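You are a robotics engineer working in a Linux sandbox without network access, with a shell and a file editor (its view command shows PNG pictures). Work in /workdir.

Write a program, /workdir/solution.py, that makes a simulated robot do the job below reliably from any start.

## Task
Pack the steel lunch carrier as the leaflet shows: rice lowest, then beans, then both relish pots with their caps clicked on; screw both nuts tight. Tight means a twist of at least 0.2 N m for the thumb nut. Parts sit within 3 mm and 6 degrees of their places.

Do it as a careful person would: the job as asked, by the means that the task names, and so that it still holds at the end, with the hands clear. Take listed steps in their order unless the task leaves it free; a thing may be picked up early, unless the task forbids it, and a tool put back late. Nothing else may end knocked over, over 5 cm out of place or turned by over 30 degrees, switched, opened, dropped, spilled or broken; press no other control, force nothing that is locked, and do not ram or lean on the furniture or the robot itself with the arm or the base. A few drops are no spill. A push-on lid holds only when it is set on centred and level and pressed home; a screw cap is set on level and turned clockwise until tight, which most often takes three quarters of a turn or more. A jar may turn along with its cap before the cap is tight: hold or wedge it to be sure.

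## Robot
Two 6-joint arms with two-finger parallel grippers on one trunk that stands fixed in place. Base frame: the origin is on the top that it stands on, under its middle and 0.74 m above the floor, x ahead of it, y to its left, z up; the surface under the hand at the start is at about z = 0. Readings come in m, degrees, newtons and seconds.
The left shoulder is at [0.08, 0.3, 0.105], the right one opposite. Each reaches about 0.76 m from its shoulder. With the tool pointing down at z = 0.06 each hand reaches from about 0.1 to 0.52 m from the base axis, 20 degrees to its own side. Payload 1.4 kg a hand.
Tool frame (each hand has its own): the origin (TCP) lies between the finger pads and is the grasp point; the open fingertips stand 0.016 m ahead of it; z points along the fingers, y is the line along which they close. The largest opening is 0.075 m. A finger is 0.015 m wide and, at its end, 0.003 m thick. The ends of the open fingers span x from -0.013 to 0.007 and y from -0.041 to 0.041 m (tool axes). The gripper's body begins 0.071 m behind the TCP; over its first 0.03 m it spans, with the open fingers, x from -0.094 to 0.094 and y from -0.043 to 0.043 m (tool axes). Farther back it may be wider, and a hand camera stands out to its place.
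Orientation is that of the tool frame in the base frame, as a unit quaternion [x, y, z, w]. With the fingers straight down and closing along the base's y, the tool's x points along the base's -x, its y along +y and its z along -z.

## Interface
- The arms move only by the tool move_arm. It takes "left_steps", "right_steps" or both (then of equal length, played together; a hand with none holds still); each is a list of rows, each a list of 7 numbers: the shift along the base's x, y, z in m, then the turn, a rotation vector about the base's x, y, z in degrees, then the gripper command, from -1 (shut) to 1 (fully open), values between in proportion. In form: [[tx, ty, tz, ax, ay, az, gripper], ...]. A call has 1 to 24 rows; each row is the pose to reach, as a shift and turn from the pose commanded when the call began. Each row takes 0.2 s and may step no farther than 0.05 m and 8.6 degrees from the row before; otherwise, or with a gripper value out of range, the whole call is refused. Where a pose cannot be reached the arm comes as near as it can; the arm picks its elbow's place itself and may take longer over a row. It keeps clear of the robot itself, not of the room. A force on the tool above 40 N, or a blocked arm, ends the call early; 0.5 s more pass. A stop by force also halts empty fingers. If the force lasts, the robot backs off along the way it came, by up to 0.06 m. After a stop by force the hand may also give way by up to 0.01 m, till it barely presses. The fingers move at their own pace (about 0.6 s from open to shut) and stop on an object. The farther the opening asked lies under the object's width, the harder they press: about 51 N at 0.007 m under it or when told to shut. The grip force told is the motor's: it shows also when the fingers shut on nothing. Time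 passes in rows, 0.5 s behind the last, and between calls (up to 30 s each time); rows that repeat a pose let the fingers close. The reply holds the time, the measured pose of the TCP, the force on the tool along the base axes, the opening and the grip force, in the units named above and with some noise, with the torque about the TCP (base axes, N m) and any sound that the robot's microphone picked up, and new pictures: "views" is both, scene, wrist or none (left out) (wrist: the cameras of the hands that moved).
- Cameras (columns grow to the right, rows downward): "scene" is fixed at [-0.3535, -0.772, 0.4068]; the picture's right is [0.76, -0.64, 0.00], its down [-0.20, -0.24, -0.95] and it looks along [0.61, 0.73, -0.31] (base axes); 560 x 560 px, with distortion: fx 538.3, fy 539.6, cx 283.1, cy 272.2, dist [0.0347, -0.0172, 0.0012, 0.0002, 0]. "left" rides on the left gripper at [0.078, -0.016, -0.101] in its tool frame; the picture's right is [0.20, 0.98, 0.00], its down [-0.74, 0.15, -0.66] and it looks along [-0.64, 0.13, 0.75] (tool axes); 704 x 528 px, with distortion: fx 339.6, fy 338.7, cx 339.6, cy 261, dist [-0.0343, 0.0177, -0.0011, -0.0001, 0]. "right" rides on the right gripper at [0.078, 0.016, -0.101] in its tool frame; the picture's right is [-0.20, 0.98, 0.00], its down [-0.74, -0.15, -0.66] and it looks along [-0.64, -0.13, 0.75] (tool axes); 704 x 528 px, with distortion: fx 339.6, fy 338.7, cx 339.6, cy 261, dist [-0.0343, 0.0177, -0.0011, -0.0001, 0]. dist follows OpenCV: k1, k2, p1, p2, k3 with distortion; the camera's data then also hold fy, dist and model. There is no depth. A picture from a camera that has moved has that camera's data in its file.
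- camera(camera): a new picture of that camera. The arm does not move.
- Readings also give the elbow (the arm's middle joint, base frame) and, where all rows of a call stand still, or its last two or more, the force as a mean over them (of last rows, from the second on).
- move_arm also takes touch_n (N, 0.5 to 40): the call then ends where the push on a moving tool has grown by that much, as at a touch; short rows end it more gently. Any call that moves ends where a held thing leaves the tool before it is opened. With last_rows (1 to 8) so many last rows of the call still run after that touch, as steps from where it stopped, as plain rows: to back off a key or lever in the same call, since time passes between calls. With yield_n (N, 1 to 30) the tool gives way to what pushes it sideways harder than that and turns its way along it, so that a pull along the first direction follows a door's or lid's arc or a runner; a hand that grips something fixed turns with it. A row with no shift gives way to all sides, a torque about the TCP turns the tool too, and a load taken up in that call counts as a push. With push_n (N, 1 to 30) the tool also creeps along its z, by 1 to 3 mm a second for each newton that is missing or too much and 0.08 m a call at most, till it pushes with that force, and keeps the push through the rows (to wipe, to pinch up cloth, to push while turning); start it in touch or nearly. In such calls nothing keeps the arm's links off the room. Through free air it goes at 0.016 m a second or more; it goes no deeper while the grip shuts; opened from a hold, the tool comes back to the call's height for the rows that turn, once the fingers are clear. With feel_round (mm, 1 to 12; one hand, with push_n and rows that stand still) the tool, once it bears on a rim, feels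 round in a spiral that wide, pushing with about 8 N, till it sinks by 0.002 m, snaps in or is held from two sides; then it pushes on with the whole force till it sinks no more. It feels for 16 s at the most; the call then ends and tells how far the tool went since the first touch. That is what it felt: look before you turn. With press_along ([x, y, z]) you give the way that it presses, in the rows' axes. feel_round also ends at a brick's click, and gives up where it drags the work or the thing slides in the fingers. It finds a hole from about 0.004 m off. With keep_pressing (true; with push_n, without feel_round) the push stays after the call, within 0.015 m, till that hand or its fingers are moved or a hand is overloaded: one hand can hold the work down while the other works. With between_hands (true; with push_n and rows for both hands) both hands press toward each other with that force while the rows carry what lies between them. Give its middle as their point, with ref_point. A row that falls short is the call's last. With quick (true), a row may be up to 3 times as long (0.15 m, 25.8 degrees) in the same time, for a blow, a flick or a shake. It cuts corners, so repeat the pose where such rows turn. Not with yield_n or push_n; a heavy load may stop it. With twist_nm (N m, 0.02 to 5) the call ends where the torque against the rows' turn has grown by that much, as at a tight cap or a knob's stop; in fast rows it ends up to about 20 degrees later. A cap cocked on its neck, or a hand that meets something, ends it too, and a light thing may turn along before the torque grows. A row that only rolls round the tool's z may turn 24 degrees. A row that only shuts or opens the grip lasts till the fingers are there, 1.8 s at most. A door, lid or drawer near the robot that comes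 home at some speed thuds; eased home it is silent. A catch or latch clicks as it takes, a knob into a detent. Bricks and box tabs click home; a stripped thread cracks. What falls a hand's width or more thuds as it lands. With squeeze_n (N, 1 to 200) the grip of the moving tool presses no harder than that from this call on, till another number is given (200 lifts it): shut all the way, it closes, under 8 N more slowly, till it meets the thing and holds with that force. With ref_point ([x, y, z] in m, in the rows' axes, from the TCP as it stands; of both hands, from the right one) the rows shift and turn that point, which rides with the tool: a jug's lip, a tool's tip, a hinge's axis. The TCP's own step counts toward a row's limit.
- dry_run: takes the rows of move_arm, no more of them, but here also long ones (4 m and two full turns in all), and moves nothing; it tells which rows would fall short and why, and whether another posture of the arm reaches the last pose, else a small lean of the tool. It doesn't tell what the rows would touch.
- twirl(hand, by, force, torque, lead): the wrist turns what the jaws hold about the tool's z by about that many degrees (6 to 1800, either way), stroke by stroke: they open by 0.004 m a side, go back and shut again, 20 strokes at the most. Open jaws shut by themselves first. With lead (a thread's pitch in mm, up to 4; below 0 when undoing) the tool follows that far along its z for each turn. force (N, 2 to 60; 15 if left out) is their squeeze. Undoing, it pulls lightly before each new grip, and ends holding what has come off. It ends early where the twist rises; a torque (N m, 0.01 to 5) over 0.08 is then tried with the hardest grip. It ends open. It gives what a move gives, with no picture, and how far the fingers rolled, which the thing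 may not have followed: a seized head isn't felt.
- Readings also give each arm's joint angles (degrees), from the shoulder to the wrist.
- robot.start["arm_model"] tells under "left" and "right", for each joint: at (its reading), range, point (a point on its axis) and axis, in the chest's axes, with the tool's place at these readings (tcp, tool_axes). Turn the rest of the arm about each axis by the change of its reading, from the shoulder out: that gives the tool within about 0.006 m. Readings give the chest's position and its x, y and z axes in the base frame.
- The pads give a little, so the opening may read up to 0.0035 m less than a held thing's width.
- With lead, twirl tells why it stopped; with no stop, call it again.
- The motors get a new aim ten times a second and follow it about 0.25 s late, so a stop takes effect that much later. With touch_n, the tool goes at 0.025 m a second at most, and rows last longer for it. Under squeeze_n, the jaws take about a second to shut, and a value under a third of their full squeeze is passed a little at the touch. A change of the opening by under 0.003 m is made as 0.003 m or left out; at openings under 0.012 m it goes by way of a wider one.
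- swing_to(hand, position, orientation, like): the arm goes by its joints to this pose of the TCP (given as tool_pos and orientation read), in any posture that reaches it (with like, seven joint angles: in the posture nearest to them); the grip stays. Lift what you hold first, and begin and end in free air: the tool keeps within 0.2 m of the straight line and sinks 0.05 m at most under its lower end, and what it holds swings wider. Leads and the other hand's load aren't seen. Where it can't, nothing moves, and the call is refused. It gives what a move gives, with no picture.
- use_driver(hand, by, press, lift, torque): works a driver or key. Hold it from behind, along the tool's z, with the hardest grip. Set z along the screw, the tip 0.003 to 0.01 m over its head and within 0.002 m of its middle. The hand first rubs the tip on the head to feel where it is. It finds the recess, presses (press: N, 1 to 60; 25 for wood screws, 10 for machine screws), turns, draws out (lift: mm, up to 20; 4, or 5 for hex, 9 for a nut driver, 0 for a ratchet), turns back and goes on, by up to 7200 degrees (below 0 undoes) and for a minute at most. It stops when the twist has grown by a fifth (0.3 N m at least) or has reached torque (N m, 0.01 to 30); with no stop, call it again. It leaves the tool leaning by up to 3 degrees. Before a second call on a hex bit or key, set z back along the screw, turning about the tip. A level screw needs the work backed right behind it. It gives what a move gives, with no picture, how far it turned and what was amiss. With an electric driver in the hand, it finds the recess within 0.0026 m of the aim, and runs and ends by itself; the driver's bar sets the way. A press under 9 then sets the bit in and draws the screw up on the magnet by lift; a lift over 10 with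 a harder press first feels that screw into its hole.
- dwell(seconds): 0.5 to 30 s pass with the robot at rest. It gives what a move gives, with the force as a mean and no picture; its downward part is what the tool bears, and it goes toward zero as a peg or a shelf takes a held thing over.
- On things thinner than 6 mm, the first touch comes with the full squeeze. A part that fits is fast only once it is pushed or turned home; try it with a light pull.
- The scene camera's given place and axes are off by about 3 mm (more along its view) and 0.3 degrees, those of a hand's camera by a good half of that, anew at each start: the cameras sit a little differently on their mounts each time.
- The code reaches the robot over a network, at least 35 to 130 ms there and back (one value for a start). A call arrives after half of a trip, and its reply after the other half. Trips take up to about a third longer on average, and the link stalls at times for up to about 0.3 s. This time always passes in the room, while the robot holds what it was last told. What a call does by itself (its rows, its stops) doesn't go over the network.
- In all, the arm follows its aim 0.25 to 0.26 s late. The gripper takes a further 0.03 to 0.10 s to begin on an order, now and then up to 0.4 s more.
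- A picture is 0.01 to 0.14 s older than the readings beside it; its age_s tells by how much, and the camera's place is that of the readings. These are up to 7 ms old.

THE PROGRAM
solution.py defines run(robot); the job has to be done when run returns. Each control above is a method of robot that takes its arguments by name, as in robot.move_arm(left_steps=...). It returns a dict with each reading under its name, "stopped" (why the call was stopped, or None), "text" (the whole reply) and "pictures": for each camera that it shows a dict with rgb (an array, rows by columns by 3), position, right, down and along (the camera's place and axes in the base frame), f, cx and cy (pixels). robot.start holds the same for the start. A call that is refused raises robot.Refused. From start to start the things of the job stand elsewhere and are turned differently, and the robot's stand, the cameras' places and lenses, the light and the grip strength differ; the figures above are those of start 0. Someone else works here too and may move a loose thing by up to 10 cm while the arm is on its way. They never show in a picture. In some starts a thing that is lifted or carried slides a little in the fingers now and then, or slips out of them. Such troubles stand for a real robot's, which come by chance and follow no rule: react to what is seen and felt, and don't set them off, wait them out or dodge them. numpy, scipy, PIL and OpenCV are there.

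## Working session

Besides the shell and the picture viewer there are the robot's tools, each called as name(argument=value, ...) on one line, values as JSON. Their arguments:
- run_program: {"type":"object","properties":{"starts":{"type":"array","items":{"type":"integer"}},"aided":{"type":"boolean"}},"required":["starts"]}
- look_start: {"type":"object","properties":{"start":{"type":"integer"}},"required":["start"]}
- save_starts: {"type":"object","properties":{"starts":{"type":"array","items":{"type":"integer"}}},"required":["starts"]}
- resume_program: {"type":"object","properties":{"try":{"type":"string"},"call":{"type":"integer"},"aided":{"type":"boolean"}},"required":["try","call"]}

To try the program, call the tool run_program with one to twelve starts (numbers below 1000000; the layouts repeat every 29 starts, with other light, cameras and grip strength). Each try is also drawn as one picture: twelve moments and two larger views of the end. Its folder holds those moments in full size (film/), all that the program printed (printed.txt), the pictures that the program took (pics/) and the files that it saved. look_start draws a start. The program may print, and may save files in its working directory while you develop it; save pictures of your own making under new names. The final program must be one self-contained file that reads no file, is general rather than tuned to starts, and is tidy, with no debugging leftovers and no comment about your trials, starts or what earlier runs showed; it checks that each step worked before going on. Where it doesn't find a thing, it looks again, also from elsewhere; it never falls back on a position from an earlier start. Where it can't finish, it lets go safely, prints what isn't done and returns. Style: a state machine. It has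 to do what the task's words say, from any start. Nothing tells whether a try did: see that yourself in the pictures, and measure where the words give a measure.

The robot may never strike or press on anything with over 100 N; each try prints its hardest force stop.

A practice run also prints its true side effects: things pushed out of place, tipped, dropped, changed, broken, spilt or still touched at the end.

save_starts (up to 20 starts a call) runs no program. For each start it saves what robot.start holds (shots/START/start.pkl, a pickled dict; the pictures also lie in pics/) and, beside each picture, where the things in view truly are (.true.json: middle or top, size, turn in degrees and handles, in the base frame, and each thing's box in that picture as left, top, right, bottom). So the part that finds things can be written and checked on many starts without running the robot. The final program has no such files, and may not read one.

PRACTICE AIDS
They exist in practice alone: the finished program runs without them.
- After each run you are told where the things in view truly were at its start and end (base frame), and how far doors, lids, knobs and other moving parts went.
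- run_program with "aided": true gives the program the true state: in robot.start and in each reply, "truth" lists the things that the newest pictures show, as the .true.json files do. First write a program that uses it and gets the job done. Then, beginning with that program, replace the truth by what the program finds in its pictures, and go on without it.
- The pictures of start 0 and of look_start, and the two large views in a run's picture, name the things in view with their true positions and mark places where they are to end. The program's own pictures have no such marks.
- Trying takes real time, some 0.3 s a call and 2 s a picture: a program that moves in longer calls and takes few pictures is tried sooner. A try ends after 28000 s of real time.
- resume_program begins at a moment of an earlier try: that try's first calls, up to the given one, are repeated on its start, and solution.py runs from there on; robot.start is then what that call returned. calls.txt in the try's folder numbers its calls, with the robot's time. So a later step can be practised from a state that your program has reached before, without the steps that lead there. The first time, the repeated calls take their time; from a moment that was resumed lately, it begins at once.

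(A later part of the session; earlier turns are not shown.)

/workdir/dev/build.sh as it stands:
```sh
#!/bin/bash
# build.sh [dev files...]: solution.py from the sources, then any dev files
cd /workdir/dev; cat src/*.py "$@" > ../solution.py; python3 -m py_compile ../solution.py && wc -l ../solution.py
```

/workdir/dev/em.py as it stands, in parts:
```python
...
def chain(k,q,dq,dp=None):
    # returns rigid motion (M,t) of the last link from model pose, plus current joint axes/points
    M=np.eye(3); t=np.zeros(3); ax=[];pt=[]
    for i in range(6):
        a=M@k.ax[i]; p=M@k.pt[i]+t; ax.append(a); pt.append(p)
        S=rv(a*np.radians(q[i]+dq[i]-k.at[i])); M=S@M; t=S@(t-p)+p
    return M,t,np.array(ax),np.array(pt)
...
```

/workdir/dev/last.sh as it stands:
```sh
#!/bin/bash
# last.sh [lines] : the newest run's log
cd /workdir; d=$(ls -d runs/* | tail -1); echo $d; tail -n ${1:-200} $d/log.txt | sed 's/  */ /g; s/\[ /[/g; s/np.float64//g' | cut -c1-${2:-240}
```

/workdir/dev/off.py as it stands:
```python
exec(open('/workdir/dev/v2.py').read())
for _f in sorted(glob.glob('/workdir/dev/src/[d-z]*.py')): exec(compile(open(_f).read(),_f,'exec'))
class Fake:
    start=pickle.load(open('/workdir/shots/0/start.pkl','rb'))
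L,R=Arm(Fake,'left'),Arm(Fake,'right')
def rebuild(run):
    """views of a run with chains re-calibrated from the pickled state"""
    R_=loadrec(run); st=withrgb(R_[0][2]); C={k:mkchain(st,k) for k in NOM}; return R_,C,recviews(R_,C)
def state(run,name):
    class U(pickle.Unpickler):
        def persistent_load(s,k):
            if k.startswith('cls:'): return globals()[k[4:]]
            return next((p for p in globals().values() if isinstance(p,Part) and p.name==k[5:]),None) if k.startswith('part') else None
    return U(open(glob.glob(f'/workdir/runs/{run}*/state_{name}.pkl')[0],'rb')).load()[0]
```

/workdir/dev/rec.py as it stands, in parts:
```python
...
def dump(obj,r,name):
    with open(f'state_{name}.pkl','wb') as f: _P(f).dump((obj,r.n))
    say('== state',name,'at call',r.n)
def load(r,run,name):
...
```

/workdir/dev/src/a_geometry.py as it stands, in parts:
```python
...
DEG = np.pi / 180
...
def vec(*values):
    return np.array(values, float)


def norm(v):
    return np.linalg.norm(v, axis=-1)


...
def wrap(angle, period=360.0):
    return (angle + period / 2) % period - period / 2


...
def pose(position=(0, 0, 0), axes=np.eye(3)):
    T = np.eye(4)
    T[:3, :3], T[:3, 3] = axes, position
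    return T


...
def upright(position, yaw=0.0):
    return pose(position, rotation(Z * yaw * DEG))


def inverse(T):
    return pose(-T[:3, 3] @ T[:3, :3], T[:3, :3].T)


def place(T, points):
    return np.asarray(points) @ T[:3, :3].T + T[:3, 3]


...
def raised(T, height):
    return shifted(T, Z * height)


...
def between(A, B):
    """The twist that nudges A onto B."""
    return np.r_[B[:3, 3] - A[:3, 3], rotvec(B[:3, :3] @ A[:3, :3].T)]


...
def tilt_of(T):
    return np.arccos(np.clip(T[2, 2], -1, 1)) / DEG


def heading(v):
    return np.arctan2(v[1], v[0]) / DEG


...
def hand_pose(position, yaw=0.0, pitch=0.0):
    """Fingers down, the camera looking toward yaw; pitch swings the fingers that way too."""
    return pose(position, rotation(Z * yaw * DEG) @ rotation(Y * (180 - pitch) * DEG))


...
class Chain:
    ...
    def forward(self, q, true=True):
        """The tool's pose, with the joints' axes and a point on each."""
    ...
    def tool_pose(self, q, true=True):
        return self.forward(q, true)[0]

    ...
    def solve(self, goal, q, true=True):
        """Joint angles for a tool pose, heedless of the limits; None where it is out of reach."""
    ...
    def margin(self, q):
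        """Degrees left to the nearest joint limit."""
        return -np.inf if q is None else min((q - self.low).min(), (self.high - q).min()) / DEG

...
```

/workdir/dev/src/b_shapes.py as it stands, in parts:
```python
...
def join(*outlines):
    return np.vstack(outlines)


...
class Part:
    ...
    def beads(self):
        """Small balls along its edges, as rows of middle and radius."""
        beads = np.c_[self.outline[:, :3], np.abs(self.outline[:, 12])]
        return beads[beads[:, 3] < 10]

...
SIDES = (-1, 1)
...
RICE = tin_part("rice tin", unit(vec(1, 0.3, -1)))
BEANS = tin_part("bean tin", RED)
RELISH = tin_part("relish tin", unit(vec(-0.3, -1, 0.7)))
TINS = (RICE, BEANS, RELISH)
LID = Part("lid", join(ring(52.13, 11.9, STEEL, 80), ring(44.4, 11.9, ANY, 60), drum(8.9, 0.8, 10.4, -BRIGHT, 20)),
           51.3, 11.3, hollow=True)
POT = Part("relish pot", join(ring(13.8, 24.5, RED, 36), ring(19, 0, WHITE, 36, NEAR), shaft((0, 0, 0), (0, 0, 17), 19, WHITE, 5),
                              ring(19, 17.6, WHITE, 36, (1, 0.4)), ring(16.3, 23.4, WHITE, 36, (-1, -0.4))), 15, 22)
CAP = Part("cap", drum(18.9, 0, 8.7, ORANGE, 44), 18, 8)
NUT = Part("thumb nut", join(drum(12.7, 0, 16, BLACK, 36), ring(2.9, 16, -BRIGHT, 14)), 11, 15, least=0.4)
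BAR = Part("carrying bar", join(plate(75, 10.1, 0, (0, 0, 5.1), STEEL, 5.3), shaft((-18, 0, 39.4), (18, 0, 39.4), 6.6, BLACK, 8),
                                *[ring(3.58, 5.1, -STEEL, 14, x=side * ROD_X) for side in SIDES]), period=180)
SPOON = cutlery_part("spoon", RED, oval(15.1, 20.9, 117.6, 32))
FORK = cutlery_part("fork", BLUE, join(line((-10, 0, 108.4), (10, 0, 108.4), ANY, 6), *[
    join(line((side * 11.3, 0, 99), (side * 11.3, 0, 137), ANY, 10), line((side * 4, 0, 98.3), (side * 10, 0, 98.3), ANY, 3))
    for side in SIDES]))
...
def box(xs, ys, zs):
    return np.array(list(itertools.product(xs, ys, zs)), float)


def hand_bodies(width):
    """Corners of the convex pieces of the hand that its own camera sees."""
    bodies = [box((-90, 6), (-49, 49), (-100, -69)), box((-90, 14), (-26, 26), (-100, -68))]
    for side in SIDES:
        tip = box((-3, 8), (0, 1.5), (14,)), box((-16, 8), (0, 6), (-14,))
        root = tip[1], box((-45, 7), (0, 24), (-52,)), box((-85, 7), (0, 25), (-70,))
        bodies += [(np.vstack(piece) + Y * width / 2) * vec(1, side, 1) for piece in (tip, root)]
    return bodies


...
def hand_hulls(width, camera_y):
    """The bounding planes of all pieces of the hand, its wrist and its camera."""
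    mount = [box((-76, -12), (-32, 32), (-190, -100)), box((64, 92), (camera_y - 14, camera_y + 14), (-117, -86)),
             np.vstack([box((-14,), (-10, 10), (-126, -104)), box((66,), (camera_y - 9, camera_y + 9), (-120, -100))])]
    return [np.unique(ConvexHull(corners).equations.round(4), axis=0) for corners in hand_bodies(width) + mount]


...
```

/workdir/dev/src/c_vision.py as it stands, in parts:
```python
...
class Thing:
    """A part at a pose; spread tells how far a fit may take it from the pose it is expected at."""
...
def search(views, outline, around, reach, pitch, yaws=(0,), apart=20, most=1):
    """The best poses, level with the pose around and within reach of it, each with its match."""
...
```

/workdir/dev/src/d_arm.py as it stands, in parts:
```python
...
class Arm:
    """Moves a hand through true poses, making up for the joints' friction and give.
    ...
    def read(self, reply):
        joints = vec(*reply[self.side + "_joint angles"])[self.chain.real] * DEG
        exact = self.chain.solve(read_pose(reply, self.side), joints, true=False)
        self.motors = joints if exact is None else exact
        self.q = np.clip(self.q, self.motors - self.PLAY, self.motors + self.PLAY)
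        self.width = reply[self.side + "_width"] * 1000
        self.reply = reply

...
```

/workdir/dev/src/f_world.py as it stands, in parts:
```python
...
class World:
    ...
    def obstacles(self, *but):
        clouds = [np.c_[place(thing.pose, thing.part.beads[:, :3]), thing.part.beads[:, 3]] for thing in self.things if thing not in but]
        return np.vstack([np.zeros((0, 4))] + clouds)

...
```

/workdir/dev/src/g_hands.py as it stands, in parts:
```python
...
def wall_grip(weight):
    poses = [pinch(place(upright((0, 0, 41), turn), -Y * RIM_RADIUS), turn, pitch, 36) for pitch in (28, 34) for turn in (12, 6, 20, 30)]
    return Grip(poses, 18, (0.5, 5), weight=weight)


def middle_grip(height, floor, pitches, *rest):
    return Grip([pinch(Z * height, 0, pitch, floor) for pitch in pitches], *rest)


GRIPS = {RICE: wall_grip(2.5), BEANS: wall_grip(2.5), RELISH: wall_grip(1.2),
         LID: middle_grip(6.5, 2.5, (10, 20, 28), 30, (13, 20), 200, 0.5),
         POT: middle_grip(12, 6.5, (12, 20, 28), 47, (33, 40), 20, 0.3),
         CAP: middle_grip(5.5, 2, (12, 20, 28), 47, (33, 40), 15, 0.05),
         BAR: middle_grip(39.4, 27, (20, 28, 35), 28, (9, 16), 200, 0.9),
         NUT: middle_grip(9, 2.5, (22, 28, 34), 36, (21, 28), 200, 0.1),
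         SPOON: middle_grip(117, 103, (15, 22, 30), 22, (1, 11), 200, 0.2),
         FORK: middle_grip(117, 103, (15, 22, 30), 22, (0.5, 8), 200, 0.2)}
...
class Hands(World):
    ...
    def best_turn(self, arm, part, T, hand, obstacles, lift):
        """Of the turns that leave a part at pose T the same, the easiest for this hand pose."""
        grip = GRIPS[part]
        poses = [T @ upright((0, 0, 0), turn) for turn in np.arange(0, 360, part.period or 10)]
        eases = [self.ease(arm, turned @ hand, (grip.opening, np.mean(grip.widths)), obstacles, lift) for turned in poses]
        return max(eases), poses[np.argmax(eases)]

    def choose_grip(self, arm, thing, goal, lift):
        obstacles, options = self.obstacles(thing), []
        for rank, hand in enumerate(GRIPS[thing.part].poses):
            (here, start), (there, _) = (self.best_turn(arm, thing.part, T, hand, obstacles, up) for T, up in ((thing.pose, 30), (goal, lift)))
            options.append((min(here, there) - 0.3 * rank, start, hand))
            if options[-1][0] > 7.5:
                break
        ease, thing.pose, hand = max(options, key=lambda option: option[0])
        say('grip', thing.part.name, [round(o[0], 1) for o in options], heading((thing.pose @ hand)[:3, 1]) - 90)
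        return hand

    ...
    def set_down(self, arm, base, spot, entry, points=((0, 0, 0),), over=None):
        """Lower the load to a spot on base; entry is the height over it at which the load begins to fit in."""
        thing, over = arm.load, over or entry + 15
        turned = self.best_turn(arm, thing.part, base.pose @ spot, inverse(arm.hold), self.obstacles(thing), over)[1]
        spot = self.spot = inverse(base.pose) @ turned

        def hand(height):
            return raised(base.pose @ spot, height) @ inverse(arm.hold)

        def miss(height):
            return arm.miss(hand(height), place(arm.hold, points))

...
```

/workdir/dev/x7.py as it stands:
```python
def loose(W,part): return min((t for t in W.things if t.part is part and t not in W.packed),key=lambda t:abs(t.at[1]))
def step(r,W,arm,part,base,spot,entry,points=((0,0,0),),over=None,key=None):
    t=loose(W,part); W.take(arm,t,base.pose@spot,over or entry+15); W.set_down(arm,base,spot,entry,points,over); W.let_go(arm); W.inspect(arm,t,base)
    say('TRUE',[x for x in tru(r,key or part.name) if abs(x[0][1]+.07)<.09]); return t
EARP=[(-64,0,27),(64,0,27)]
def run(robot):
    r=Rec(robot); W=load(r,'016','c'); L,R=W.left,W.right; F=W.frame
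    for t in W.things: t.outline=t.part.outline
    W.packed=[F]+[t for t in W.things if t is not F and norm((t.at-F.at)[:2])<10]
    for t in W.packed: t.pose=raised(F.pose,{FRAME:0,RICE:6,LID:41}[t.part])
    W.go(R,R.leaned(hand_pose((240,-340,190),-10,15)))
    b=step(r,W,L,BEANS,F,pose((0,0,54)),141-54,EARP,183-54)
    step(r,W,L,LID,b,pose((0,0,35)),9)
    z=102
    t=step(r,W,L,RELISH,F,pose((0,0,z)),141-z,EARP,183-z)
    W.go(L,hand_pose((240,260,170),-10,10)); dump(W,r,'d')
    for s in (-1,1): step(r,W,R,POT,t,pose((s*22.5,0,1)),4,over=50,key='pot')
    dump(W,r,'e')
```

```bash
cd /workdir/dev; python3 - <<'E'
s=open('src/b_shapes.py').read()
a=s.index("    bodies = [box((-90, 6)"); b=s.index("    return bodies")
s=s[:a]+'''    bodies = [box((-98, 6), (-49, 49), (-100, -69)), box((-98, 14), (-26, 26), (-100, -68))]
    levels = [box((back, 7.5), (0, thick), (z,)) for z, back, thick in
              ((15, -7, 2), (-14, -35, 6.5), (-33, -59, 15.5), (-48, -96, 24), (-70, -98, 25))]
    for side, piece in itertools.product(SIDES, zip(levels, levels[1:])):
        bodies.append((np.vstack(piece) + Y * width / 2) * vec(1, side, 1))
'''+s[b:]
open('src/b_shapes.py','w').write(s)
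s=open('src/g_hands.py').read()
s=s.replace("POT: middle_grip(12, 6.5, (12, 20, 28)","POT: middle_grip(12, 7, (20, 28, 35, 42)").replace("CAP: middle_grip(5.5, 2, (12, 20, 28)","CAP: middle_grip(5.5, 2, (20, 28, 35, 42)")
s=s.replace("(10, 20, 28), 30","(12, 20, 28, 35), 30")
open('src/g_hands.py','w').write(s)
E
cat > /tmp/e1.py <<'E'
exec(open('/workdir/dev/off.py').read())
def say(*a): pass
W=state('016','c'); L,R=W.left,W.right; F=W.frame
for x,yaw in ((172,-105),(172,-77),(262,-105),(262,-77)):
    F.pose=upright((x,-78,0),yaw); W.things=[F]
    def add(p,z,xx=0,yy=0): t=Thing(p,F.pose@pose((xx,yy,z))); W.things.append(t); return t
    def test(arm,p,z,xx=0,yy=0,lift=30):
        T=F.pose@pose((xx,yy,z)); o=W.obstacles(); out=[]
        for hand in GRIPS[p].poses:
            e,P=W.best_turn(arm,p,T,hand,o,lift); H=P@hand; out.append('%.0f/%.0f:%.1f'%(180-tilt_of(H),wrap(heading(H[:3,1])-90),e))
        print(x,yaw,p.name,z,xx,' '.join(out)); add(p,z,xx,yy)
    for p,z in ((RICE,6),(LID,41),(BEANS,54),(LID,89),(RELISH,102)): test(L,p,z,lift=183-z if p in TINS else 30) if x==172 and yaw==-105 or z>80 else add(p,z)
    for s in (-1,1): test(R,POT,103,s*22.5,lift=55)
    for s in (-1,1): test(R,CAP,120.6,s*22.5,lift=40)
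    test(L,LID,137); test(R,BAR,150,lift=35)
    for s in (-1,1): test(R,NUT,155,s*64)
    test(R,SPOON,6,-30,71.8,55); test(R,FORK,6,30,71.8,55)
E
python3 /tmp/e1.py
```

```text
172 -105 rice tin 6 0 28/-93:-1.9 28/-99:5.2 28/-85:-2.7 28/-75:-5.1 34/-93:6.1 34/-99:5.6 34/-85:3.1 34/-75:1.0
172 -105 lid 41 0 12/-35:8.7 20/-35:8.7 28/-35:8.6 35/-35:8.6
172 -105 bean tin 54 0 28/-93:8.9 28/-99:8.8 28/-85:9.0 28/-75:8.9 34/-93:8.9 34/-99:6.4 34/-85:9.0 34/-75:8.9
172 -105 lid 89 0 12/-55:8.8 20/-85:8.9 28/-105:8.7 35/-35:8.6
172 -105 relish tin 102 0 28/-93:8.9 28/-99:8.8 28/-85:9.0 28/-75:8.9 34/-93:8.9 34/-99:8.8 34/-85:9.0 34/-75:8.9
172 -105 relish pot 103 -22.5 20/-45:-1.6 28/75:1.0 35/75:6.0 42/75:3.9
172 -105 relish pot 103 22.5 20/-45:-0.3 28/175:-3.3 35/165:-1.6 42/155:-1.5
172 -105 cap 120.6 -22.5 20/75:2.5 28/65:2.6 35/65:2.6 42/65:2.6
172 -105 cap 120.6 22.5 20/75:0.1 28/165:-0.1 35/65:-4.4 42/-25:-3.2
172 -105 lid 137 0 12/-75:1.3 20/-75:9.0 28/-75:9.0 35/-75:9.0
172 -105 carrying bar 150 0 20/75:8.9 28/75:8.9 35/75:8.9
172 -105 thumb nut 155 -64 22/75:4.5 28/75:4.6 34/75:4.6
172 -105 thumb nut 155 64 22/75:4.3 28/75:4.1 34/75:4.0
172 -105 spoon 6 -30 15/75:-0.3 22/75:-3.1 30/75:-5.1
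172 -105 fork 6 30 15/75:1.8 22/75:3.8 30/75:5.0
172 -77 lid 89 0 12/-27:8.6 20/-77:9.0 28/-77:9.0 35/-7:8.4
172 -77 relish tin 102 0 28/-65:8.9 28/-71:8.9 28/-57:8.8 28/-47:4.7 34/-65:8.9 34/-71:8.9 34/-57:8.8 34/-47:8.7
172 -77 relish pot 103 -22.5 20/93:-4.7 28/103:0.8 35/103:5.7 42/103:3.6
172 -77 relish pot 103 22.5 20/-177:-6.1 28/173:-3.5 35/163:-1.6 42/153:-1.5
172 -77 cap 120.6 -22.5 20/103:2.2 28/93:2.4 35/83:2.5 42/73:2.6
172 -77 cap 120.6 22.5 20/103:-0.1 28/163:-0.1 35/-17:-3.2 42/-27:-2.1
172 -77 lid 137 0 12/-77:1.3 20/-77:9.0 28/-77:9.0 35/-77:9.0
172 -77 carrying bar 150 0 20/103:5.1 28/103:8.7 35/103:8.6
172 -77 thumb nut 155 -64 22/103:4.3 28/103:4.3 34/103:4.4
172 -77 thumb nut 155 64 22/63:4.0 28/13:4.1 34/13:4.1
172 -77 spoon 6 -30 15/103:-0.4 22/103:-3.3 30/103:-5.3
172 -77 fork 6 30 15/103:1.6 22/103:3.5 30/103:4.7
262 -105 lid 89 0 12/-55:8.9 20/-85:8.8 28/-35:8.8 35/-35:8.8
262 -105 relish tin 102 0 28/-93:8.8 28/-99:7.1 28/-85:8.9 28/-75:9.0 34/-93:8.8 34/-99:8.7 34/-85:8.9 34/-75:9.0
262 -105 relish pot 103 -22.5 20/65:-4.6 28/75:0.9 35/75:5.9 42/75:3.7
262 -105 relish pot 103 22.5 20/165:-2.1 28/45:-6.9 35/155:-4.5 42/-45:-0.9
262 -105 cap 120.6 -22.5 20/75:2.3 28/65:2.5 35/55:2.6 42/55:2.6
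262 -105 cap 120.6 22.5 20/75:-0.0 28/155:-2.3 35/145:-2.1 42/135:-0.3
262 -105 lid 137 0 12/-105:-1.0 20/-65:9.0 28/-65:9.0 35/-65:9.0
262 -105 carrying bar 150 0 20/75:8.8 28/75:8.8 35/75:8.8
262 -105 thumb nut 155 -64 22/75:4.4 28/75:4.4 34/75:4.5
262 -105 thumb nut 155 64 22/75:4.1 28/-15:3.9 34/-15:3.9
262 -105 spoon 6 -30 15/75:-0.4 22/75:-3.2 30/75:-5.2
262 -105 fork 6 30 15/75:1.7 22/75:3.7 30/75:4.9
262 -77 lid 89 0 12/-77:7.5 20/-67:9.0 28/-77:8.9 35/-7:8.5
262 -77 relish tin 102 0 28/-65:9.0 28/-71:9.0 28/-57:8.7 28/-47:3.8 34/-65:9.0 34/-71:9.0 34/-57:8.9 34/-47:8.8
262 -77 relish pot 103 -22.5 20/173:-4.0 28/103:0.6 35/103:5.6 42/103:3.4
262 -77 relish pot 103 22.5 20/163:-1.6 28/-47:-6.0 35/153:-4.4 42/-47:-0.7
262 -77 cap 120.6 -22.5 20/103:2.1 28/93:2.3 35/83:2.4 42/73:2.5
262 -77 cap 120.6 22.5 20/103:-0.3 28/153:-2.3 35/-37:-1.1 42/-47:-1.0
262 -77 lid 137 0 12/-17:-1.0 20/-67:9.0 28/-67:9.0 35/-67:9.0
262 -77 carrying bar 150 0 20/103:0.9 28/103:5.2 35/103:8.5
262 -77 thumb nut 155 -64 22/103:4.2 28/103:4.2 34/103:4.3
262 -77 thumb nut 155 64 22/13:4.0 28/13:4.2 34/13:4.3
262 -77 spoon 6 -30 15/103:-0.5 22/103:-3.4 30/103:-5.4
262 -77 fork 6 30 15/103:1.5 22/103:3.4 30/103:4.6
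```

```bash
cd /workdir/dev; cat > /tmp/e2.py <<'E'
exec(open('/workdir/dev/off.py').read())
def say(*a): pass
W=state('016','c'); L,R=W.left,W.right; F=W.frame
F.pose=upright((220,-78,0),-90); W.things=[F]
def add(p,z,xx=0,yy=0): t=Thing(p,F.pose@pose((xx,yy,z))); W.things.append(t); return t
def why(arm,p,z,xx,yy,yaws,lift):
  for hand in GRIPS[p].poses:
    for yaw in yaws:
        H=upright(place(F.pose,(xx,yy,z)),yaw)@hand; g={}
        for t in W.things:
            b=np.c_[place(t.pose,t.part.beads[:,:3]),t.part.beads[:,3]]
            for h in (0,25):
              for o in (GRIPS[p].opening,np.mean(GRIPS[p].widths)):
                pts=place(inverse(raised(H,h)),b[:,:3])
                for k,pl in enumerate(hand_hulls(round(o),16)):
                    d=(pts@pl[:,:3].T+pl[:,3]).max(1)-b[:,3]; i=d.argmin()
                    if d[i]<g.get(t.part.name,(4,))[0]: g[t.part.name]=(round(float(d[i]),1),h,float(o),k,pts[i].round())
        print(p.name,xx,'pitch',round(180-tilt_of(H)),'yaw',yaw,round(arm.margin(H),1),round(arm.margin(raised(H,lift)),1),g)
for p,z in ((RICE,6),(LID,41),(BEANS,54),(LID,89),(RELISH,102)): add(p,z)
add(POT,103,-22.5); why(R,POT,103,22.5,0,(90,60),55); add(POT,103,22.5)
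add(CAP,120.6,-22.5); why(R,CAP,120.6,22.5,0,(90,60),40)
add(LID,137); add(BAR,150); add(NUT,155,64); add(NUT,155,-64)
why(R,SPOON,6,-30,71.8,(90,),55); why(R,FORK,6,30,71.8,(90,),55)
E
python3 /tmp/e2.py | sed 's/array//g'
```

```text
relish pot 22.5 pitch 20 yaw 90 28.6 16.3 {'relish tin': (-4.0, 0, 47.0, 7, ([  3.,  30., -23.]))}
relish pot 22.5 pitch 20 yaw 60 33.0 20.9 {'relish tin': (-4.9, 0, 36.5, 3, ([  3., -24., -22.]))}
relish pot 22.5 pitch 28 yaw 90 33.4 21.3 {'relish tin': (-5.3, 0, 36.5, 3, ([  2., -24., -24.]))}
relish pot 22.5 pitch 28 yaw 60 40.0 28.2 {'frame': (-2.4, 0, 36.5, 5, ([  8., -21., -49.])), 'relish tin': (-4.6, 0, 36.5, 3, ([ -2., -24., -22.]))}
relish pot 22.5 pitch 35 yaw 90 37.2 25.2 {'relish tin': (-5.3, 0, 36.5, 7, ([ -1.,  24., -24.]))}
relish pot 22.5 pitch 35 yaw 60 45.9 34.5 {'frame': (-5.6, 0, 36.5, 4, ([  5., -21., -42.])), 'relish tin': (-5.2, 0, 47.0, 7, ([  2.,  29., -27.]))}
relish pot 22.5 pitch 42 yaw 90 40.6 28.8 {'relish tin': (-4.8, 0, 47.0, 3, ([ -7., -27., -20.]))}
relish pot 22.5 pitch 42 yaw 60 39.8 40.7 {'frame': (-5.7, 0, 36.5, 4, ([  1., -21., -37.])), 'relish tin': (-6.2, 0, 47.0, 7, ([ -2.,  30., -26.]))}
cap 22.5 pitch 20 yaw 90 25.7 16.8 {'relish tin': (0.1, 0, 47.0, 2, ([  8., -31., -11.])), 'relish pot': (1.8, 0, 36.5, 6, ([-1., 16., 14.]))}
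cap 22.5 pitch 20 yaw 60 30.2 21.4 {'relish tin': (-3.5, 0, 47.0, 2, ([  4., -27.,  -9.])), 'relish pot': (1.8, 0, 36.5, 6, ([-1., 16., 14.]))}
cap 22.5 pitch 28 yaw 90 30.5 21.7 {'relish tin': (-1.8, 0, 47.0, 6, ([  6.,  27., -12.])), 'relish pot': (1.8, 0, 36.5, 6, ([-1., 16., 15.]))}
cap 22.5 pitch 28 yaw 60 37.2 28.6 {'frame': (2.8, 0, 47.0, 3, ([ 13., -21., -37.])), 'relish tin': (-3.4, 0, 47.0, 2, ([  1., -27.,  -9.])), 'relish pot': (1.8, 0, 36.5, 6, ([-1., 16., 15.]))}
cap 22.5 pitch 35 yaw 90 34.2 25.6 {'relish tin': (-3.0, 0, 47.0, 6, ([  3.,  27., -11.])), 'relish pot': (1.8, 0, 36.5, 6, ([-1., 16., 16.]))}
cap 22.5 pitch 35 yaw 60 43.2 34.8 {'frame': (-3.6, 0, 36.5, 4, ([  7., -21., -37.])), 'relish tin': (-3.6, 0, 36.5, 2, ([  3., -21., -11.])), 'relish pot': (1.8, 0, 36.5, 6, ([ 1., 16., 15.]))}
cap 22.5 pitch 42 yaw 90 37.5 29.0 {'relish tin': (-2.8, 0, 47.0, 6, ([  0.,  27., -10.])), 'relish pot': (1.8, 0, 36.5, 6, ([ 1., 16., 16.]))}
cap 22.5 pitch 42 yaw 60 42.7 40.9 {'frame': (-5.5, 0, 36.5, 4, ([  0., -21., -36.])), 'relish tin': (-3.4, 0, 36.5, 2, ([ -1., -21.,  -9.])), 'relish pot': (1.8, 0, 36.5, 6, ([ 1., 16., 16.]))}
spoon -30 pitch 15 yaw 90 25.1 12.1 {'relish tin': (1.6, 0, 22.0, 7, ([ 10.,  24., -24.])), 'lid': (-0.1, 0, 22.0, 7, ([  5.,  23., -26.]))}
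spoon -30 pitch 22 yaw 90 31.2 18.4 {'relish tin': (0.5, 0, 22.0, 7, ([  7.,  24., -25.])), 'lid': (-1.9, 0, 22.0, 7, ([  5.,  22., -27.]))}
spoon -30 pitch 30 yaw 90 38.1 25.5 {'relish tin': (-1.4, 0, 22.0, 7, ([  6.,  23., -28.])), 'lid': (-3.3, 0, 22.0, 7, ([  4.,  21., -29.]))}
fork 30 pitch 15 yaw 90 24.3 11.6 {'relish tin': (4.0, 0, 22.0, 7, ([-29.,  23., -14.])), 'lid': (1.3, 0, 22.0, 7, ([-30.,  20., -16.]))}
fork 30 pitch 22 yaw 90 28.5 15.9 {'lid': (2.7, 0, 22.0, 6, ([-36.,  20., -11.]))}
fork 30 pitch 30 yaw 90 33.1 20.6 {'lid': (3.5, 0, 22.0, 6, ([-34.,  20.,  -8.]))}
```

```bash
cd /workdir/dev; python3 - <<'E'
s=open('src/g_hands.py').read()
s=s.replace("POT: middle_grip(12, 7, (20, 28, 35, 42), 47","POT: middle_grip(12, 7, (0, 8, 28, 35, 42), 45").replace("CAP: middle_grip(5.5, 2, (20, 28, 35, 42), 47","CAP: middle_grip(5.5, 2, (0, 8, 16, 24, 32), 45")
s=s.replace("(117, 103, (15, 22, 30), 22","(120, 110, (8, 15, 22, 30), 16")
s=s.replace("for pitch in (28, 34) for turn","for pitch in (34, 28) for turn")
s=s.replace("obstacles, options = self.obstacles(thing), []","obstacles, options = self.obstacles(thing, *[t for t in self.packed if thing.part is CAP and t.part is POT]), []")
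s=s.replace("inverse(arm.hold), self.obstacles(thing), over)","inverse(arm.hold), self.obstacles(thing, *[t for t in self.packed if thing.part is CAP and t.part is POT]), over)")
open('src/g_hands.py','w').write(s)
E
sed -i 's/for x,yaw in .*/for x,yaw in ((172,-105),(262,-77)):/; s/o=W.obstacles()/o=W.obstacles(*[t for t in W.things if p is CAP and t.part is POT])/' /tmp/e1.py; python3 /tmp/e1.py; ./build.sh rec.py x7.py
```

```text
172 -105 rice tin 6 0 34/-93:6.1 34/-99:5.6 34/-85:3.1 34/-75:1.0 28/-93:-1.9 28/-99:5.2 28/-85:-2.7 28/-75:-5.1
172 -105 lid 41 0 12/-35:8.7 20/-35:8.7 28/-35:8.6 35/-35:8.6
172 -105 bean tin 54 0 34/-93:8.9 34/-99:6.4 34/-85:9.0 34/-75:8.9 28/-93:8.9 28/-99:8.8 28/-85:9.0 28/-75:8.9
172 -105 lid 89 0 12/-55:8.8 20/-85:8.9 28/-105:8.7 35/-35:8.6
172 -105 relish tin 102 0 34/-93:8.9 34/-99:8.8 34/-85:9.0 34/-75:8.9 28/-93:8.9 28/-99:8.8 28/-85:9.0 28/-75:8.9
172 -105 relish pot 103 -22.5 0/75:-7.4 8/-55:-2.9 28/75:2.4 35/75:6.5 42/75:4.6
172 -105 relish pot 103 22.5 0/75:2.6 8/75:1.1 28/175:-3.3 35/165:-1.6 42/155:-1.5
172 -105 cap 120.6 -22.5 0/-55:-3.1 8/-55:-2.9 16/-175:-0.1 24/75:4.7 32/75:8.7
172 -105 cap 120.6 22.5 0/65:3.2 8/75:6.4 16/75:2.1 24/75:-0.0 32/-35:-2.2
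172 -105 lid 137 0 12/-75:1.3 20/-75:9.0 28/-75:9.0 35/-75:9.0
172 -105 carrying bar 150 0 20/75:8.9 28/75:8.9 35/75:8.9
172 -105 thumb nut 155 -64 22/75:4.5 28/75:4.6 34/75:4.6
172 -105 thumb nut 155 64 22/75:4.3 28/75:4.1 34/75:4.0
172 -105 spoon 6 -30 8/75:7.2 15/75:6.0 22/75:3.3 30/75:2.4
172 -105 fork 6 30 8/75:7.2 15/75:8.8 22/75:8.8 30/75:8.8
262 -77 lid 89 0 12/-77:7.5 20/-67:9.0 28/-77:8.9 35/-7:8.5
262 -77 relish tin 102 0 34/-65:9.0 34/-71:9.0 34/-57:8.9 34/-47:8.8 28/-65:9.0 28/-71:9.0 28/-57:8.7 28/-47:3.8
262 -77 relish pot 103 -22.5 0/-67:0.9 8/-67:-1.8 28/103:2.0 35/103:6.1 42/103:4.1
262 -77 relish pot 103 22.5 0/103:1.7 8/103:0.7 28/-47:-4.8 35/-37:-4.2 42/-47:-0.7
262 -77 cap 120.6 -22.5 0/-57:2.1 8/-47:-1.1 16/103:-0.9 24/103:4.3 32/103:8.3
262 -77 cap 120.6 22.5 0/123:2.4 8/103:6.1 16/103:1.7 24/103:-0.5 32/-37:-0.3
262 -77 lid 137 0 12/-17:-1.0 20/-67:9.0 28/-67:9.0 35/-67:9.0
262 -77 carrying bar 150 0 20/103:0.9 28/103:5.2 35/103:8.5
262 -77 thumb nut 155 -64 22/103:4.2 28/103:4.2 34/103:4.3
262 -77 thumb nut 155 64 22/13:4.0 28/13:4.2 34/13:4.3
262 -77 spoon 6 -30 8/103:-1.9 15/103:3.5 22/103:3.0 30/103:2.1
262 -77 fork 6 30 8/103:0.4 15/103:3.5 22/103:6.3 30/103:8.4
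1204 ../solution.py
```

resume_program(try="016_start3", call=87, aided=true)

```text
start 3: the program crashed; ended at 216 s after 58 calls; force stops 0; side effects: none; picture: runs/021_start3/film.png
truly, at the start (base frame, m): lunch carrier frame middle [0.196, -0.071, 0.084], turned -105.0 degrees; rice tin middle [0.205, 0.314, 0.031], turned 0.0 degrees; dished tin lid middle [0.363, 0.444, 0.015], turned 180.0 degrees; bean tin middle [0.205, 0.184, 0.031], turned 0.0 degrees; dished tin lid middle [0.363, 0.314, 0.015], turned 180.0 degrees; relish tin middle [0.205, 0.444, 0.031], turned 0.0 degrees; dished tin lid middle [0.363, 0.184, 0.015], turned 180.0 degrees; relish pot middle [0.163, -0.226, 0.02], turned 179.0 degrees; relish pot middle [0.162, -0.294, 0.02], turned 179.0 degrees; carrying bar middle [0.292, -0.273, 0.032], turned -91.0 degrees; red lunch spoon middle [0.321, -0.363, 0.078], turned -91.0 degrees; blue lunch fork middle [0.321, -0.413, 0.077], turned -91.0 degrees; relish pot cap middle [0.231, -0.227, 0.013], turned 179.0 degrees; thumb nut middle [0.161, -0.401, 0.016], turned 179.0 degrees; relish pot cap middle [0.23, -0.295, 0.013], turned 179.0 degrees; thumb nut middle [0.229, -0.402, 0.016], turned 179.0 degrees
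truly, at the end (base frame, m): lunch carrier frame middle [0.196, -0.071, 0.084], turned -105.0 degrees; rice tin middle [0.182, -0.067, 0.029], turned -104.0 degrees; dished tin lid middle [0.363, 0.444, 0.015], turned -180.0 degrees; bean tin middle [0.181, -0.068, 0.077], turned -105.0 degrees; dished tin lid middle [0.182, -0.067, 0.096], turned 126.0 degrees; relish tin middle [0.205, 0.444, 0.031], turned 0.0 degrees; dished tin lid middle [0.181, -0.068, 0.048], turned 170.0 degrees; relish pot middle [0.163, -0.226, 0.02], turned 179.0 degrees; relish pot middle [0.162, -0.294, 0.02], turned 179.0 degrees; carrying bar middle [0.292, -0.273, 0.032], turned -91.0 degrees; red lunch spoon middle [0.321, -0.363, 0.078], turned -91.0 degrees; blue lunch fork middle [0.321, -0.413, 0.077], turned -91.0 degrees; relish pot cap middle [0.231, -0.227, 0.013], turned 179.0 degrees; thumb nut middle [0.161, -0.401, 0.016], turned 179.0 degrees; relish pot cap middle [0.23, -0.295, 0.013], turned 179.0 degrees; thumb nut middle [0.229, -0.402, 0.016], turned 179.0 degrees
Traceback (most recent call last):
  File "solution.py", line 1201, in run
    t=step(r,W,L,RELISH,F,pose((0,0,z)),141-z,EARP,183-z)
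  File "solution.py", line 1189, in step
    t=loose(W,part); W.take(arm,t,base.pose@spot,over or entry+15); W.set_down(arm,base,spot,entry,points,over); W.let_go(arm); W.inspect(arm,t,base)
                     ~~~~~~^^^^^^^^^^^^^^^^^^^^^^^^^^^^^^^^^^^^^^^
  File "solution.py", line 1067, in take
    self.go(arm, raised(thing.pose @ hand, 30))
    ~~~~~~~^^^^^^^^^^^^^^^^^^^^^^^^^^^^^^^^^^^^
  File "solution.py", line 890, in go
    raise Trouble(f"the {arm.side} arm was stopped on its way")
<run_path>.Trouble: the left arm was stopped on its way
```

```bash
cd /workdir; dev/last.sh 200 200 | tail -n +15; ls $(ls -d runs/* | tail -1) | tr '\n' ' '
```

```text
in [-0.3 0.31 0.51 -0.17 0.28 -0.09] [0.3 -1.8 -0.7]
rest [-0.56 -1. 0.15 -0.56 -1. 0.81] [0.2 0.8 0. ]
 carrier 0.37 [-0.75 0.49 0. -0. -0. 0.2 ] [0.42 -0.27 -0.43 0.08 0.07 0.01]
placed bean tin 0.66 [0.99 0.13 -0.79 -0.55 0.83 -0.13]
TRUE [([0.181, -0.068, 0.077], -105.0, 0, [0.054, 0.1])]
grip lid [(8.8)] -0.17
pre 0.9 [-0.36 0.05 -0. -0. 0. -0.03] [0.09 -0.01 0.11 0. -0.04 -0. ]
shut 16.6 50.6 [-0.28 -0.58 -0.23 -0.03 -0.01 -0.16]
lifted [0.41 -0.04 -0.89 -0.05 -0.02 -0.04] [0.08 -0.03 -0.24 0.2 0.17 0.1 ]
 load 0.85 [0.26 -0.79 0.09 -0.08 0.05 -0. ] 16.6
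over -54.51 [-0.93 -0.97 2.29] [-0.01 -0.07 0.34 -0.12 0.15 0.06]
 load 0.65 [-0.15 0.1 -0.14 -0.83 -0.85 -0.01] 16.6
 carrier 0.57 [0.56 -0.42 0. -0. 0. -0.17] [-0.31 0.24 -0.34 0.37 0.04 0.01]
set [-0.09 1.49 0.08]
in [0.27 -0.35 2.84] [0.5 -0.2 0.6]
rest [-0.24 -0.51 0.61] [0.4 -3.9 2.5]
 carrier 0.58 [-0.27 -0.29 -0. -0. -0. -0.17] [0.15 0.17 0.05 0.39 -0. 0.03]
placed lid 0.75 [-0.55 0.53 0.21 -0.02 -0.01 -0. ]
TRUE [([0.182, -0.067, 0.096], 126.0, 0, [0.089, 0.102]), ([0.181, -0.068, 0.048], 170.0, 0, [0.041, 0.054])]
grip relish tin [(8.8)] 11.82
 # 145 move_arm None {'left hand out of reach, approached as far as the arm can': "row 24 (row 24: the arm would meet the robot's body; short by 0.017 m and 0.0 degrees)"}
calls.txt film film.png log.txt p101.jpg p109.jpg p118.jpg p122.jpg p133.jpg p144.jpg p91.jpg pics printed.txt rec.pkl solution.py 
```

```bash
cd /workdir/dev; cat > x9.py <<'E'
def run(robot):
    rng=np.random.default_rng(1); out=[]
    for side,sg in (('left',1),('right',-1)):
        A=Arm(robot,side); n=0
        while n<330:
            if n%3: p=vec(rng.uniform(90,260),sg*rng.uniform(120,500),rng.uniform(25,200))
            else: p=vec(rng.uniform(110,240),sg*rng.uniform(-90,150),rng.uniform(25,230))
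            T=hand_pose(p,rng.uniform(-110,110),rng.uniform(0,42)); q=A.solve(T)
            if A.chain.margin(q)<3: continue
            C=A.chain.tool_pose(q,true=False); cam=place(C,A.chain.mount[:3,3])
            if min(norm(cam[:2]-vec(80,sg*300)),norm(cam[:2]))>125: continue
            n+=1; tw=between(A.command,C)
            d=robot.dry_run(**{side+'_steps':[[*map(float,np.r_[tw[:3]/1000,tw[3:]/DEG]),0.]]})
            out.append((side,q,C,d['text'])); 
    pickle.dump(out,open('dry.pkl','wb')); say(out[0][3]); say(d)
E
./build.sh rec.py x9.py
```

```text
1201 ../solution.py
```

resume_program(try="016_start3", call=0)

```text
refused: call: 1 to 87 in that try
```

```bash
cd /workdir; dev/last.sh 20 600; python3 - <<'E'
import pickle,glob,re,collections
o=pickle.load(open(sorted(glob.glob('/workdir/runs/*/dry.pkl'))[-1],'rb'))
for k,v in collections.Counter(re.sub(r'[-\d.]+','#',x[3])[:260] for x in o).most_common(12): print(v,k)
E
```

```text
runs/021_start3
rest [-0.56 -1. 0.15 -0.56 -1. 0.81] [0.2 0.8 0. ]
 carrier 0.37 [-0.75 0.49 0. -0. -0. 0.2 ] [0.42 -0.27 -0.43 0.08 0.07 0.01]
placed bean tin 0.66 [0.99 0.13 -0.79 -0.55 0.83 -0.13]
TRUE [([0.181, -0.068, 0.077], -105.0, 0, [0.054, 0.1])]
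grip lid [(8.8)] -0.17
pre 0.9 [-0.36 0.05 -0. -0. 0. -0.03] [0.09 -0.01 0.11 0. -0.04 -0. ]
shut 16.6 50.6 [-0.28 -0.58 -0.23 -0.03 -0.01 -0.16]
lifted [0.41 -0.04 -0.89 -0.05 -0.02 -0.04] [0.08 -0.03 -0.24 0.2 0.17 0.1 ]
 load 0.85 [0.26 -0.79 0.09 -0.08 0.05 -0. ] 16.6
over -54.51 [-0.93 -0.97 2.29] [-0.01 -0.07 0.34 -0.12 0.15 0.06]
 load 0.65 [-0.15 0.1 -0.14 -0.83 -0.85 -0.01] 16.6
 carrier 0.57 [0.56 -0.42 0. -0. 0. -0.17] [-0.31 0.24 -0.34 0.37 0.04 0.01]
set [-0.09 1.49 0.08]
in [0.27 -0.35 2.84] [0.5 -0.2 0.6]
rest [-0.24 -0.51 0.61] [0.4 -3.9 2.5]
 carrier 0.58 [-0.27 -0.29 -0. -0. -0. -0.17] [0.15 0.17 0.05 0.39 -0. 0.03]
placed lid 0.75 [-0.55 0.53 0.21 -0.02 -0.01 -0. ]
TRUE [([0.182, -0.067, 0.096], 126.0, 0, [0.089, 0.102]), ([0.181, -0.068, 0.048], 170.0, 0, [0.041, 0.054])]
grip relish tin [(8.8)] 11.82
 # 145 move_arm None {'left hand out of reach, approached as far as the arm can': "row 24 (row 24: the arm would meet the robot's body; short by 0.017 m and 0.0 degrees)"}Traceback (most recent call last):
  File "<stdin>", line 2, in <module>
IndexError: list index out of range
```

resume_program(try="016_start3", call=1)

```text
start 3: the program crashed; ended at 1 s after 0 calls; force stops 0; side effects: none; picture: runs/022_start3/film.png
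truly, at the start (base frame, m): lunch carrier frame middle [0.196, -0.071, 0.084], turned -105.0 degrees; rice tin middle [0.205, 0.314, 0.031], turned 0.0 degrees; dished tin lid middle [0.363, 0.444, 0.015], turned 180.0 degrees; bean tin middle [0.205, 0.184, 0.031], turned 0.0 degrees; dished tin lid middle [0.363, 0.314, 0.015], turned 180.0 degrees; relish tin middle [0.205, 0.444, 0.031], turned 0.0 degrees; dished tin lid middle [0.363, 0.184, 0.015], turned 180.0 degrees; relish pot middle [0.163, -0.226, 0.02], turned 179.0 degrees; relish pot middle [0.162, -0.294, 0.02], turned 179.0 degrees; carrying bar middle [0.292, -0.273, 0.032], turned -91.0 degrees; red lunch spoon middle [0.321, -0.363, 0.078], turned -91.0 degrees; blue lunch fork middle [0.321, -0.413, 0.077], turned -91.0 degrees; relish pot cap middle [0.231, -0.227, 0.013], turned 179.0 degrees; thumb nut middle [0.161, -0.401, 0.016], turned 179.0 degrees; relish pot cap middle [0.23, -0.295, 0.013], turned 179.0 degrees; thumb nut middle [0.229, -0.402, 0.016], turned 179.0 degrees
truly, at the end (base frame, m): lunch carrier frame middle [0.196, -0.071, 0.084], turned -105.0 degrees; rice tin middle [0.205, 0.314, 0.031], turned 0.0 degrees; dished tin lid middle [0.363, 0.444, 0.015], turned 180.0 degrees; bean tin middle [0.205, 0.184, 0.031], turned 0.0 degrees; dished tin lid middle [0.363, 0.314, 0.015], turned 180.0 degrees; relish tin middle [0.205, 0.444, 0.031], turned 0.0 degrees; dished tin lid middle [0.363, 0.184, 0.015], turned 180.0 degrees; relish pot middle [0.163, -0.226, 0.02], turned 179.0 degrees; relish pot middle [0.162, -0.294, 0.02], turned 179.0 degrees; carrying bar middle [0.292, -0.273, 0.032], turned -91.0 degrees; red lunch spoon middle [0.321, -0.363,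 0.078], turned -91.0 degrees; blue lunch fork middle [0.321, -0.413, 0.077], turned -91.0 degrees; relish pot cap middle [0.231, -0.227, 0.013], turned 179.0 degrees; thumb nut middle [0.161, -0.401, 0.016], turned 179.0 degrees; relish pot cap middle [0.23, -0.295, 0.013], turned 179.0 degrees; large green board middle [0.275, 0.314, 0.004], turned -90.0 degrees
Traceback (most recent call last):
  File "solution.py", line 1190, in run
    A=Arm(robot,side); n=0
  File "solution.py", line 646, in __init__
    self.chain = Chain(robot.start, side)
                 ~~~~~^^^^^^^^^^^^^^^^^^^
  File "solution.py", line 136, in __init__
    self.mount = inverse(self.tool) @ picture_pose(start["pictures"][side])
                                                   ~~~~~~~~~~~~~~~~~^^^^^^
KeyError: 'left'
```

```bash
cd /workdir; dev/last.sh 20 600; python3 - <<'E'
import pickle,glob,re,collections
o=pickle.load(open(sorted(glob.glob('/workdir/runs/*/dry.pkl'))[-1],'rb'))
for k,v in collections.Counter(re.sub(r'[-\d.]+','#',x[3])[:260] for x in o).most_common(12): print(v,k)
E
```

```text
runs/022_start3Traceback (most recent call last):
  File "<stdin>", line 2, in <module>
IndexError: list index out of range
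```

```bash
cd /workdir/dev; sed -i "s/A=Arm(robot,side); n=0/A=Arm(type('S',(),{'start':pickle.load(open('\/workdir\/shots\/3\/start.pkl','rb'))}),side); A.read(robot.start); A.take_stand(); n=0/" x9.py; ls /workdir/shots/3; ./build.sh rec.py x9.py
```

```text
pics
start.pkl
1201 ../solution.py
```

resume_program(try="016_start3", call=1)

```text
start 3: the program ran to its end; ended at 58 s after 660 calls; force stops 0; side effects: none; picture: runs/023_start3/film.png
truly, at the start (base frame, m): lunch carrier frame middle [0.196, -0.071, 0.084], turned -105.0 degrees; rice tin middle [0.205, 0.314, 0.031], turned 0.0 degrees; dished tin lid middle [0.363, 0.444, 0.015], turned 180.0 degrees; bean tin middle [0.205, 0.184, 0.031], turned 0.0 degrees; dished tin lid middle [0.363, 0.314, 0.015], turned 180.0 degrees; relish tin middle [0.205, 0.444, 0.031], turned 0.0 degrees; dished tin lid middle [0.363, 0.184, 0.015], turned 180.0 degrees; relish pot middle [0.163, -0.226, 0.02], turned 179.0 degrees; relish pot middle [0.162, -0.294, 0.02], turned 179.0 degrees; carrying bar middle [0.292, -0.273, 0.032], turned -91.0 degrees; red lunch spoon middle [0.321, -0.363, 0.078], turned -91.0 degrees; blue lunch fork middle [0.321, -0.413, 0.077], turned -91.0 degrees; relish pot cap middle [0.231, -0.227, 0.013], turned 179.0 degrees; thumb nut middle [0.161, -0.401, 0.016], turned 179.0 degrees; relish pot cap middle [0.23, -0.295, 0.013], turned 179.0 degrees; thumb nut middle [0.229, -0.402, 0.016], turned 179.0 degrees
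truly, at the end (base frame, m): lunch carrier frame middle [0.196, -0.071, 0.084], turned -105.0 degrees; rice tin middle [0.205, 0.314, 0.031], turned 0.0 degrees; dished tin lid middle [0.363, 0.444, 0.015], turned 180.0 degrees; bean tin middle [0.205, 0.184, 0.031], turned 0.0 degrees; dished tin lid middle [0.363, 0.314, 0.015], turned 180.0 degrees; relish tin middle [0.205, 0.444, 0.031], turned 0.0 degrees; dished tin lid middle [0.363, 0.184, 0.015], turned 180.0 degrees; relish pot middle [0.163, -0.226, 0.02], turned 179.0 degrees; relish pot middle [0.162, -0.294, 0.02], turned 179.0 degrees; carrying bar middle [0.292, -0.273, 0.032], turned -91.0 degrees; red lunch spoon middle [0.321, -0.363, 0.078], turned -91.0 degrees; blue lunch fork middle [0.321, -0.413, 0.077], turned -91.0 degrees; relish pot cap middle [0.231, -0.227, 0.013], turned 179.0 degrees; thumb nut middle [0.161, -0.401, 0.016], turned 179.0 degrees; relish pot cap middle [0.23, -0.295, 0.013], turned 179.0 degrees; large green board middle [0.275, 0.314, 0.004], turned -90.0 degrees
```

```bash
cd /workdir; dev/last.sh 20 600; python3 - <<'E'
import pickle,glob,re,collections
o=pickle.load(open(sorted(glob.glob('/workdir/runs/*/dry.pkl'))[-1],'rb'))
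for k,v in collections.Counter(re.sub(r'[-\d.]+','#',x[3])[:260] for x in o).most_common(12): print(v,k)
E
```

```text
runs/023_start3
every row is in reach
{'stopped': None, 'text': 'every row is in reach', 'every row is in reach': '', 'pictures': {}}
538 every row is in reach
48 right hand would fall short: row # (row #: the arm would meet the robot's body; short by # m and # degrees; no clear posture reaches the last pose from here; it does with the tool turned by [#, #, #] degrees about the base axes)
38 left hand would fall short: row # (row #: the arm would meet the robot's body; short by # m and # degrees; no clear posture reaches the last pose from here; it does with the tool turned by [#, #, #] degrees about the base axes)
19 right hand would fall short: row # (row #: the arm would meet the robot's body; short by # m and # degrees; no clear posture reaches the last pose from here)
13 left hand would fall short: row # (row #: the arm would meet the robot's body; short by # m and # degrees; no clear posture reaches the last pose from here)
4 left hand would fall short: row # (row #: the arm would meet the robot's body; short by # m and # degrees; another posture of the arm reaches the last pose)
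```

```bash
cd /workdir; cat > /tmp/s1.py <<'E'
exec(open('/workdir/dev/off.py').read())
import re
o=pickle.load(open(sorted(glob.glob('/workdir/runs/*/dry.pkl'))[-1],'rb'))
def seg(P,a,b):
    t=np.clip((P-a)@(b-a)/((b-a)@(b-a)),0,1); return norm(P-a-t[...,None]*(b-a))
rows=[]
for side,q,C,txt in o:
    A=L if side=='left' else R; T,ax,pt=A.chain.forward(q,False); cam=place(C,A.chain.mount[:3,3])
    bad='short' in txt; sh=float(re.search(r'short by ([\d.]+)',txt).group(1))*1000 if bad else 0
    f=A.chain.foot
    rows.append((bad,sh,seg(cam,f,f+Z*105),seg(cam,pt[1],pt[2]),norm(cam[:2]),*cam,*C[:3,3]))
r=np.array(rows); print(pt)
near=r[:,4]<norm(r[:,5:7]*[1,0]+np.c_[0*r[:,5]-80,abs(r[:,6])-300])
print('pole: bad',r[near&(r[:,0]>0)][:,[1,4,5,6,7]][np.argsort(-r[near&(r[:,0]>0)][:,4])][:8]); print('good',np.sort(r[near&(r[:,0]==0)][:,4])[:8])
b=r[~near]; m=np.minimum(b[:,2],b[:,3]); i=np.argsort(-m*b[:,0])[:14]; print(b[i][:,1:].round()); print('good',b[b[:,0]==0][np.argsort(m[b[:,0]==0])][:8,1:].round())
E
python3 /tmp/s1.py
```

```text
[[  60.   -300.1    64.2 ]
 [  77.68 -290.75  105.1 ]
 [ -84.92 -376.9   294.39]
 [ 118.33 -269.14  397.92]
 [ 172.29 -240.54  340.38]
 [ 156.94 -271.7   300.39]]
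pole: bad [[ 15.    44.39   3.47 -44.26  81.29]
 [  4.    40.2   20.28 -34.71 111.69]
 [  8.    26.06   8.39 -24.67 155.15]
 [ 29.    13.86   5.03 -12.92  98.59]
 [  9.    11.36  11.24  -1.65 171.6 ]]
good [17.83 28.31 30.6  32.55 34.04 36.57 39.7  40.79]
[[  32.  128.  118.  302.  165.  253.  161.  147.  335.   64.]
 [   3.  128.  116.  409.   35. -407.  169.  130. -397.   85.]
 [   3.  126.  115.  404.  164. -369.  121.  186. -286.   27.]
 [  30.  124.  113.  420.  106.  407.  148.  154.  308.   83.]
 [  49.  126.  112.  219.  114. -187.   88.  148. -298.   34.]
 [  40.  122.  112.  424.   57. -420.  126.  140. -371.   42.]
 [  17.  124.  111.  193.   77.  177.  102.  164.  247.   40.]
 [  13.  122.  111.  321.  178.  267.   70.  157.  389.   37.]
 [  33.  117.  110.  248.  129. -212.  140.  152. -295.   46.]
 [  49.  119.  110.  188.   43.  183.  117.  120.  251.   41.]
 [  30.  128.  109.  384.  133. -360.  192.  140. -280.   93.]
 [  46.  116.  107.  312.  169. -262.  117.  143. -351.   29.]
 [  15.  113.  105.  206.   15. -205.  148.  115. -214.   70.]
 [  17.  127.  104.  273.  126.  242.  197.  144.  326.  102.]]
good [[   0.  111.   51.  293.   67.  285.  215.  129.  348.  121.]
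 [   0.   91.   53.  280.   30. -278.  188.  145. -297.  136.]
 [   0.   69.   56.  295.  120. -269.  120.  192. -366.   80.]
 [   0.  103.   57.  311.   65.  304.  208.   97.  202.  137.]
 [   0.   77.   57.  276.   92.  260.  163.  146.  330.   71.]
 [   0.   70.   59.  266.   84. -252.  150.  206. -258.  112.]
 [   0.  103.   60.  298.   71. -289.  207.  170. -270.  129.]
 [   0.   74.   61.  351.  127. -327.  120.  185. -227.   67.]]
```

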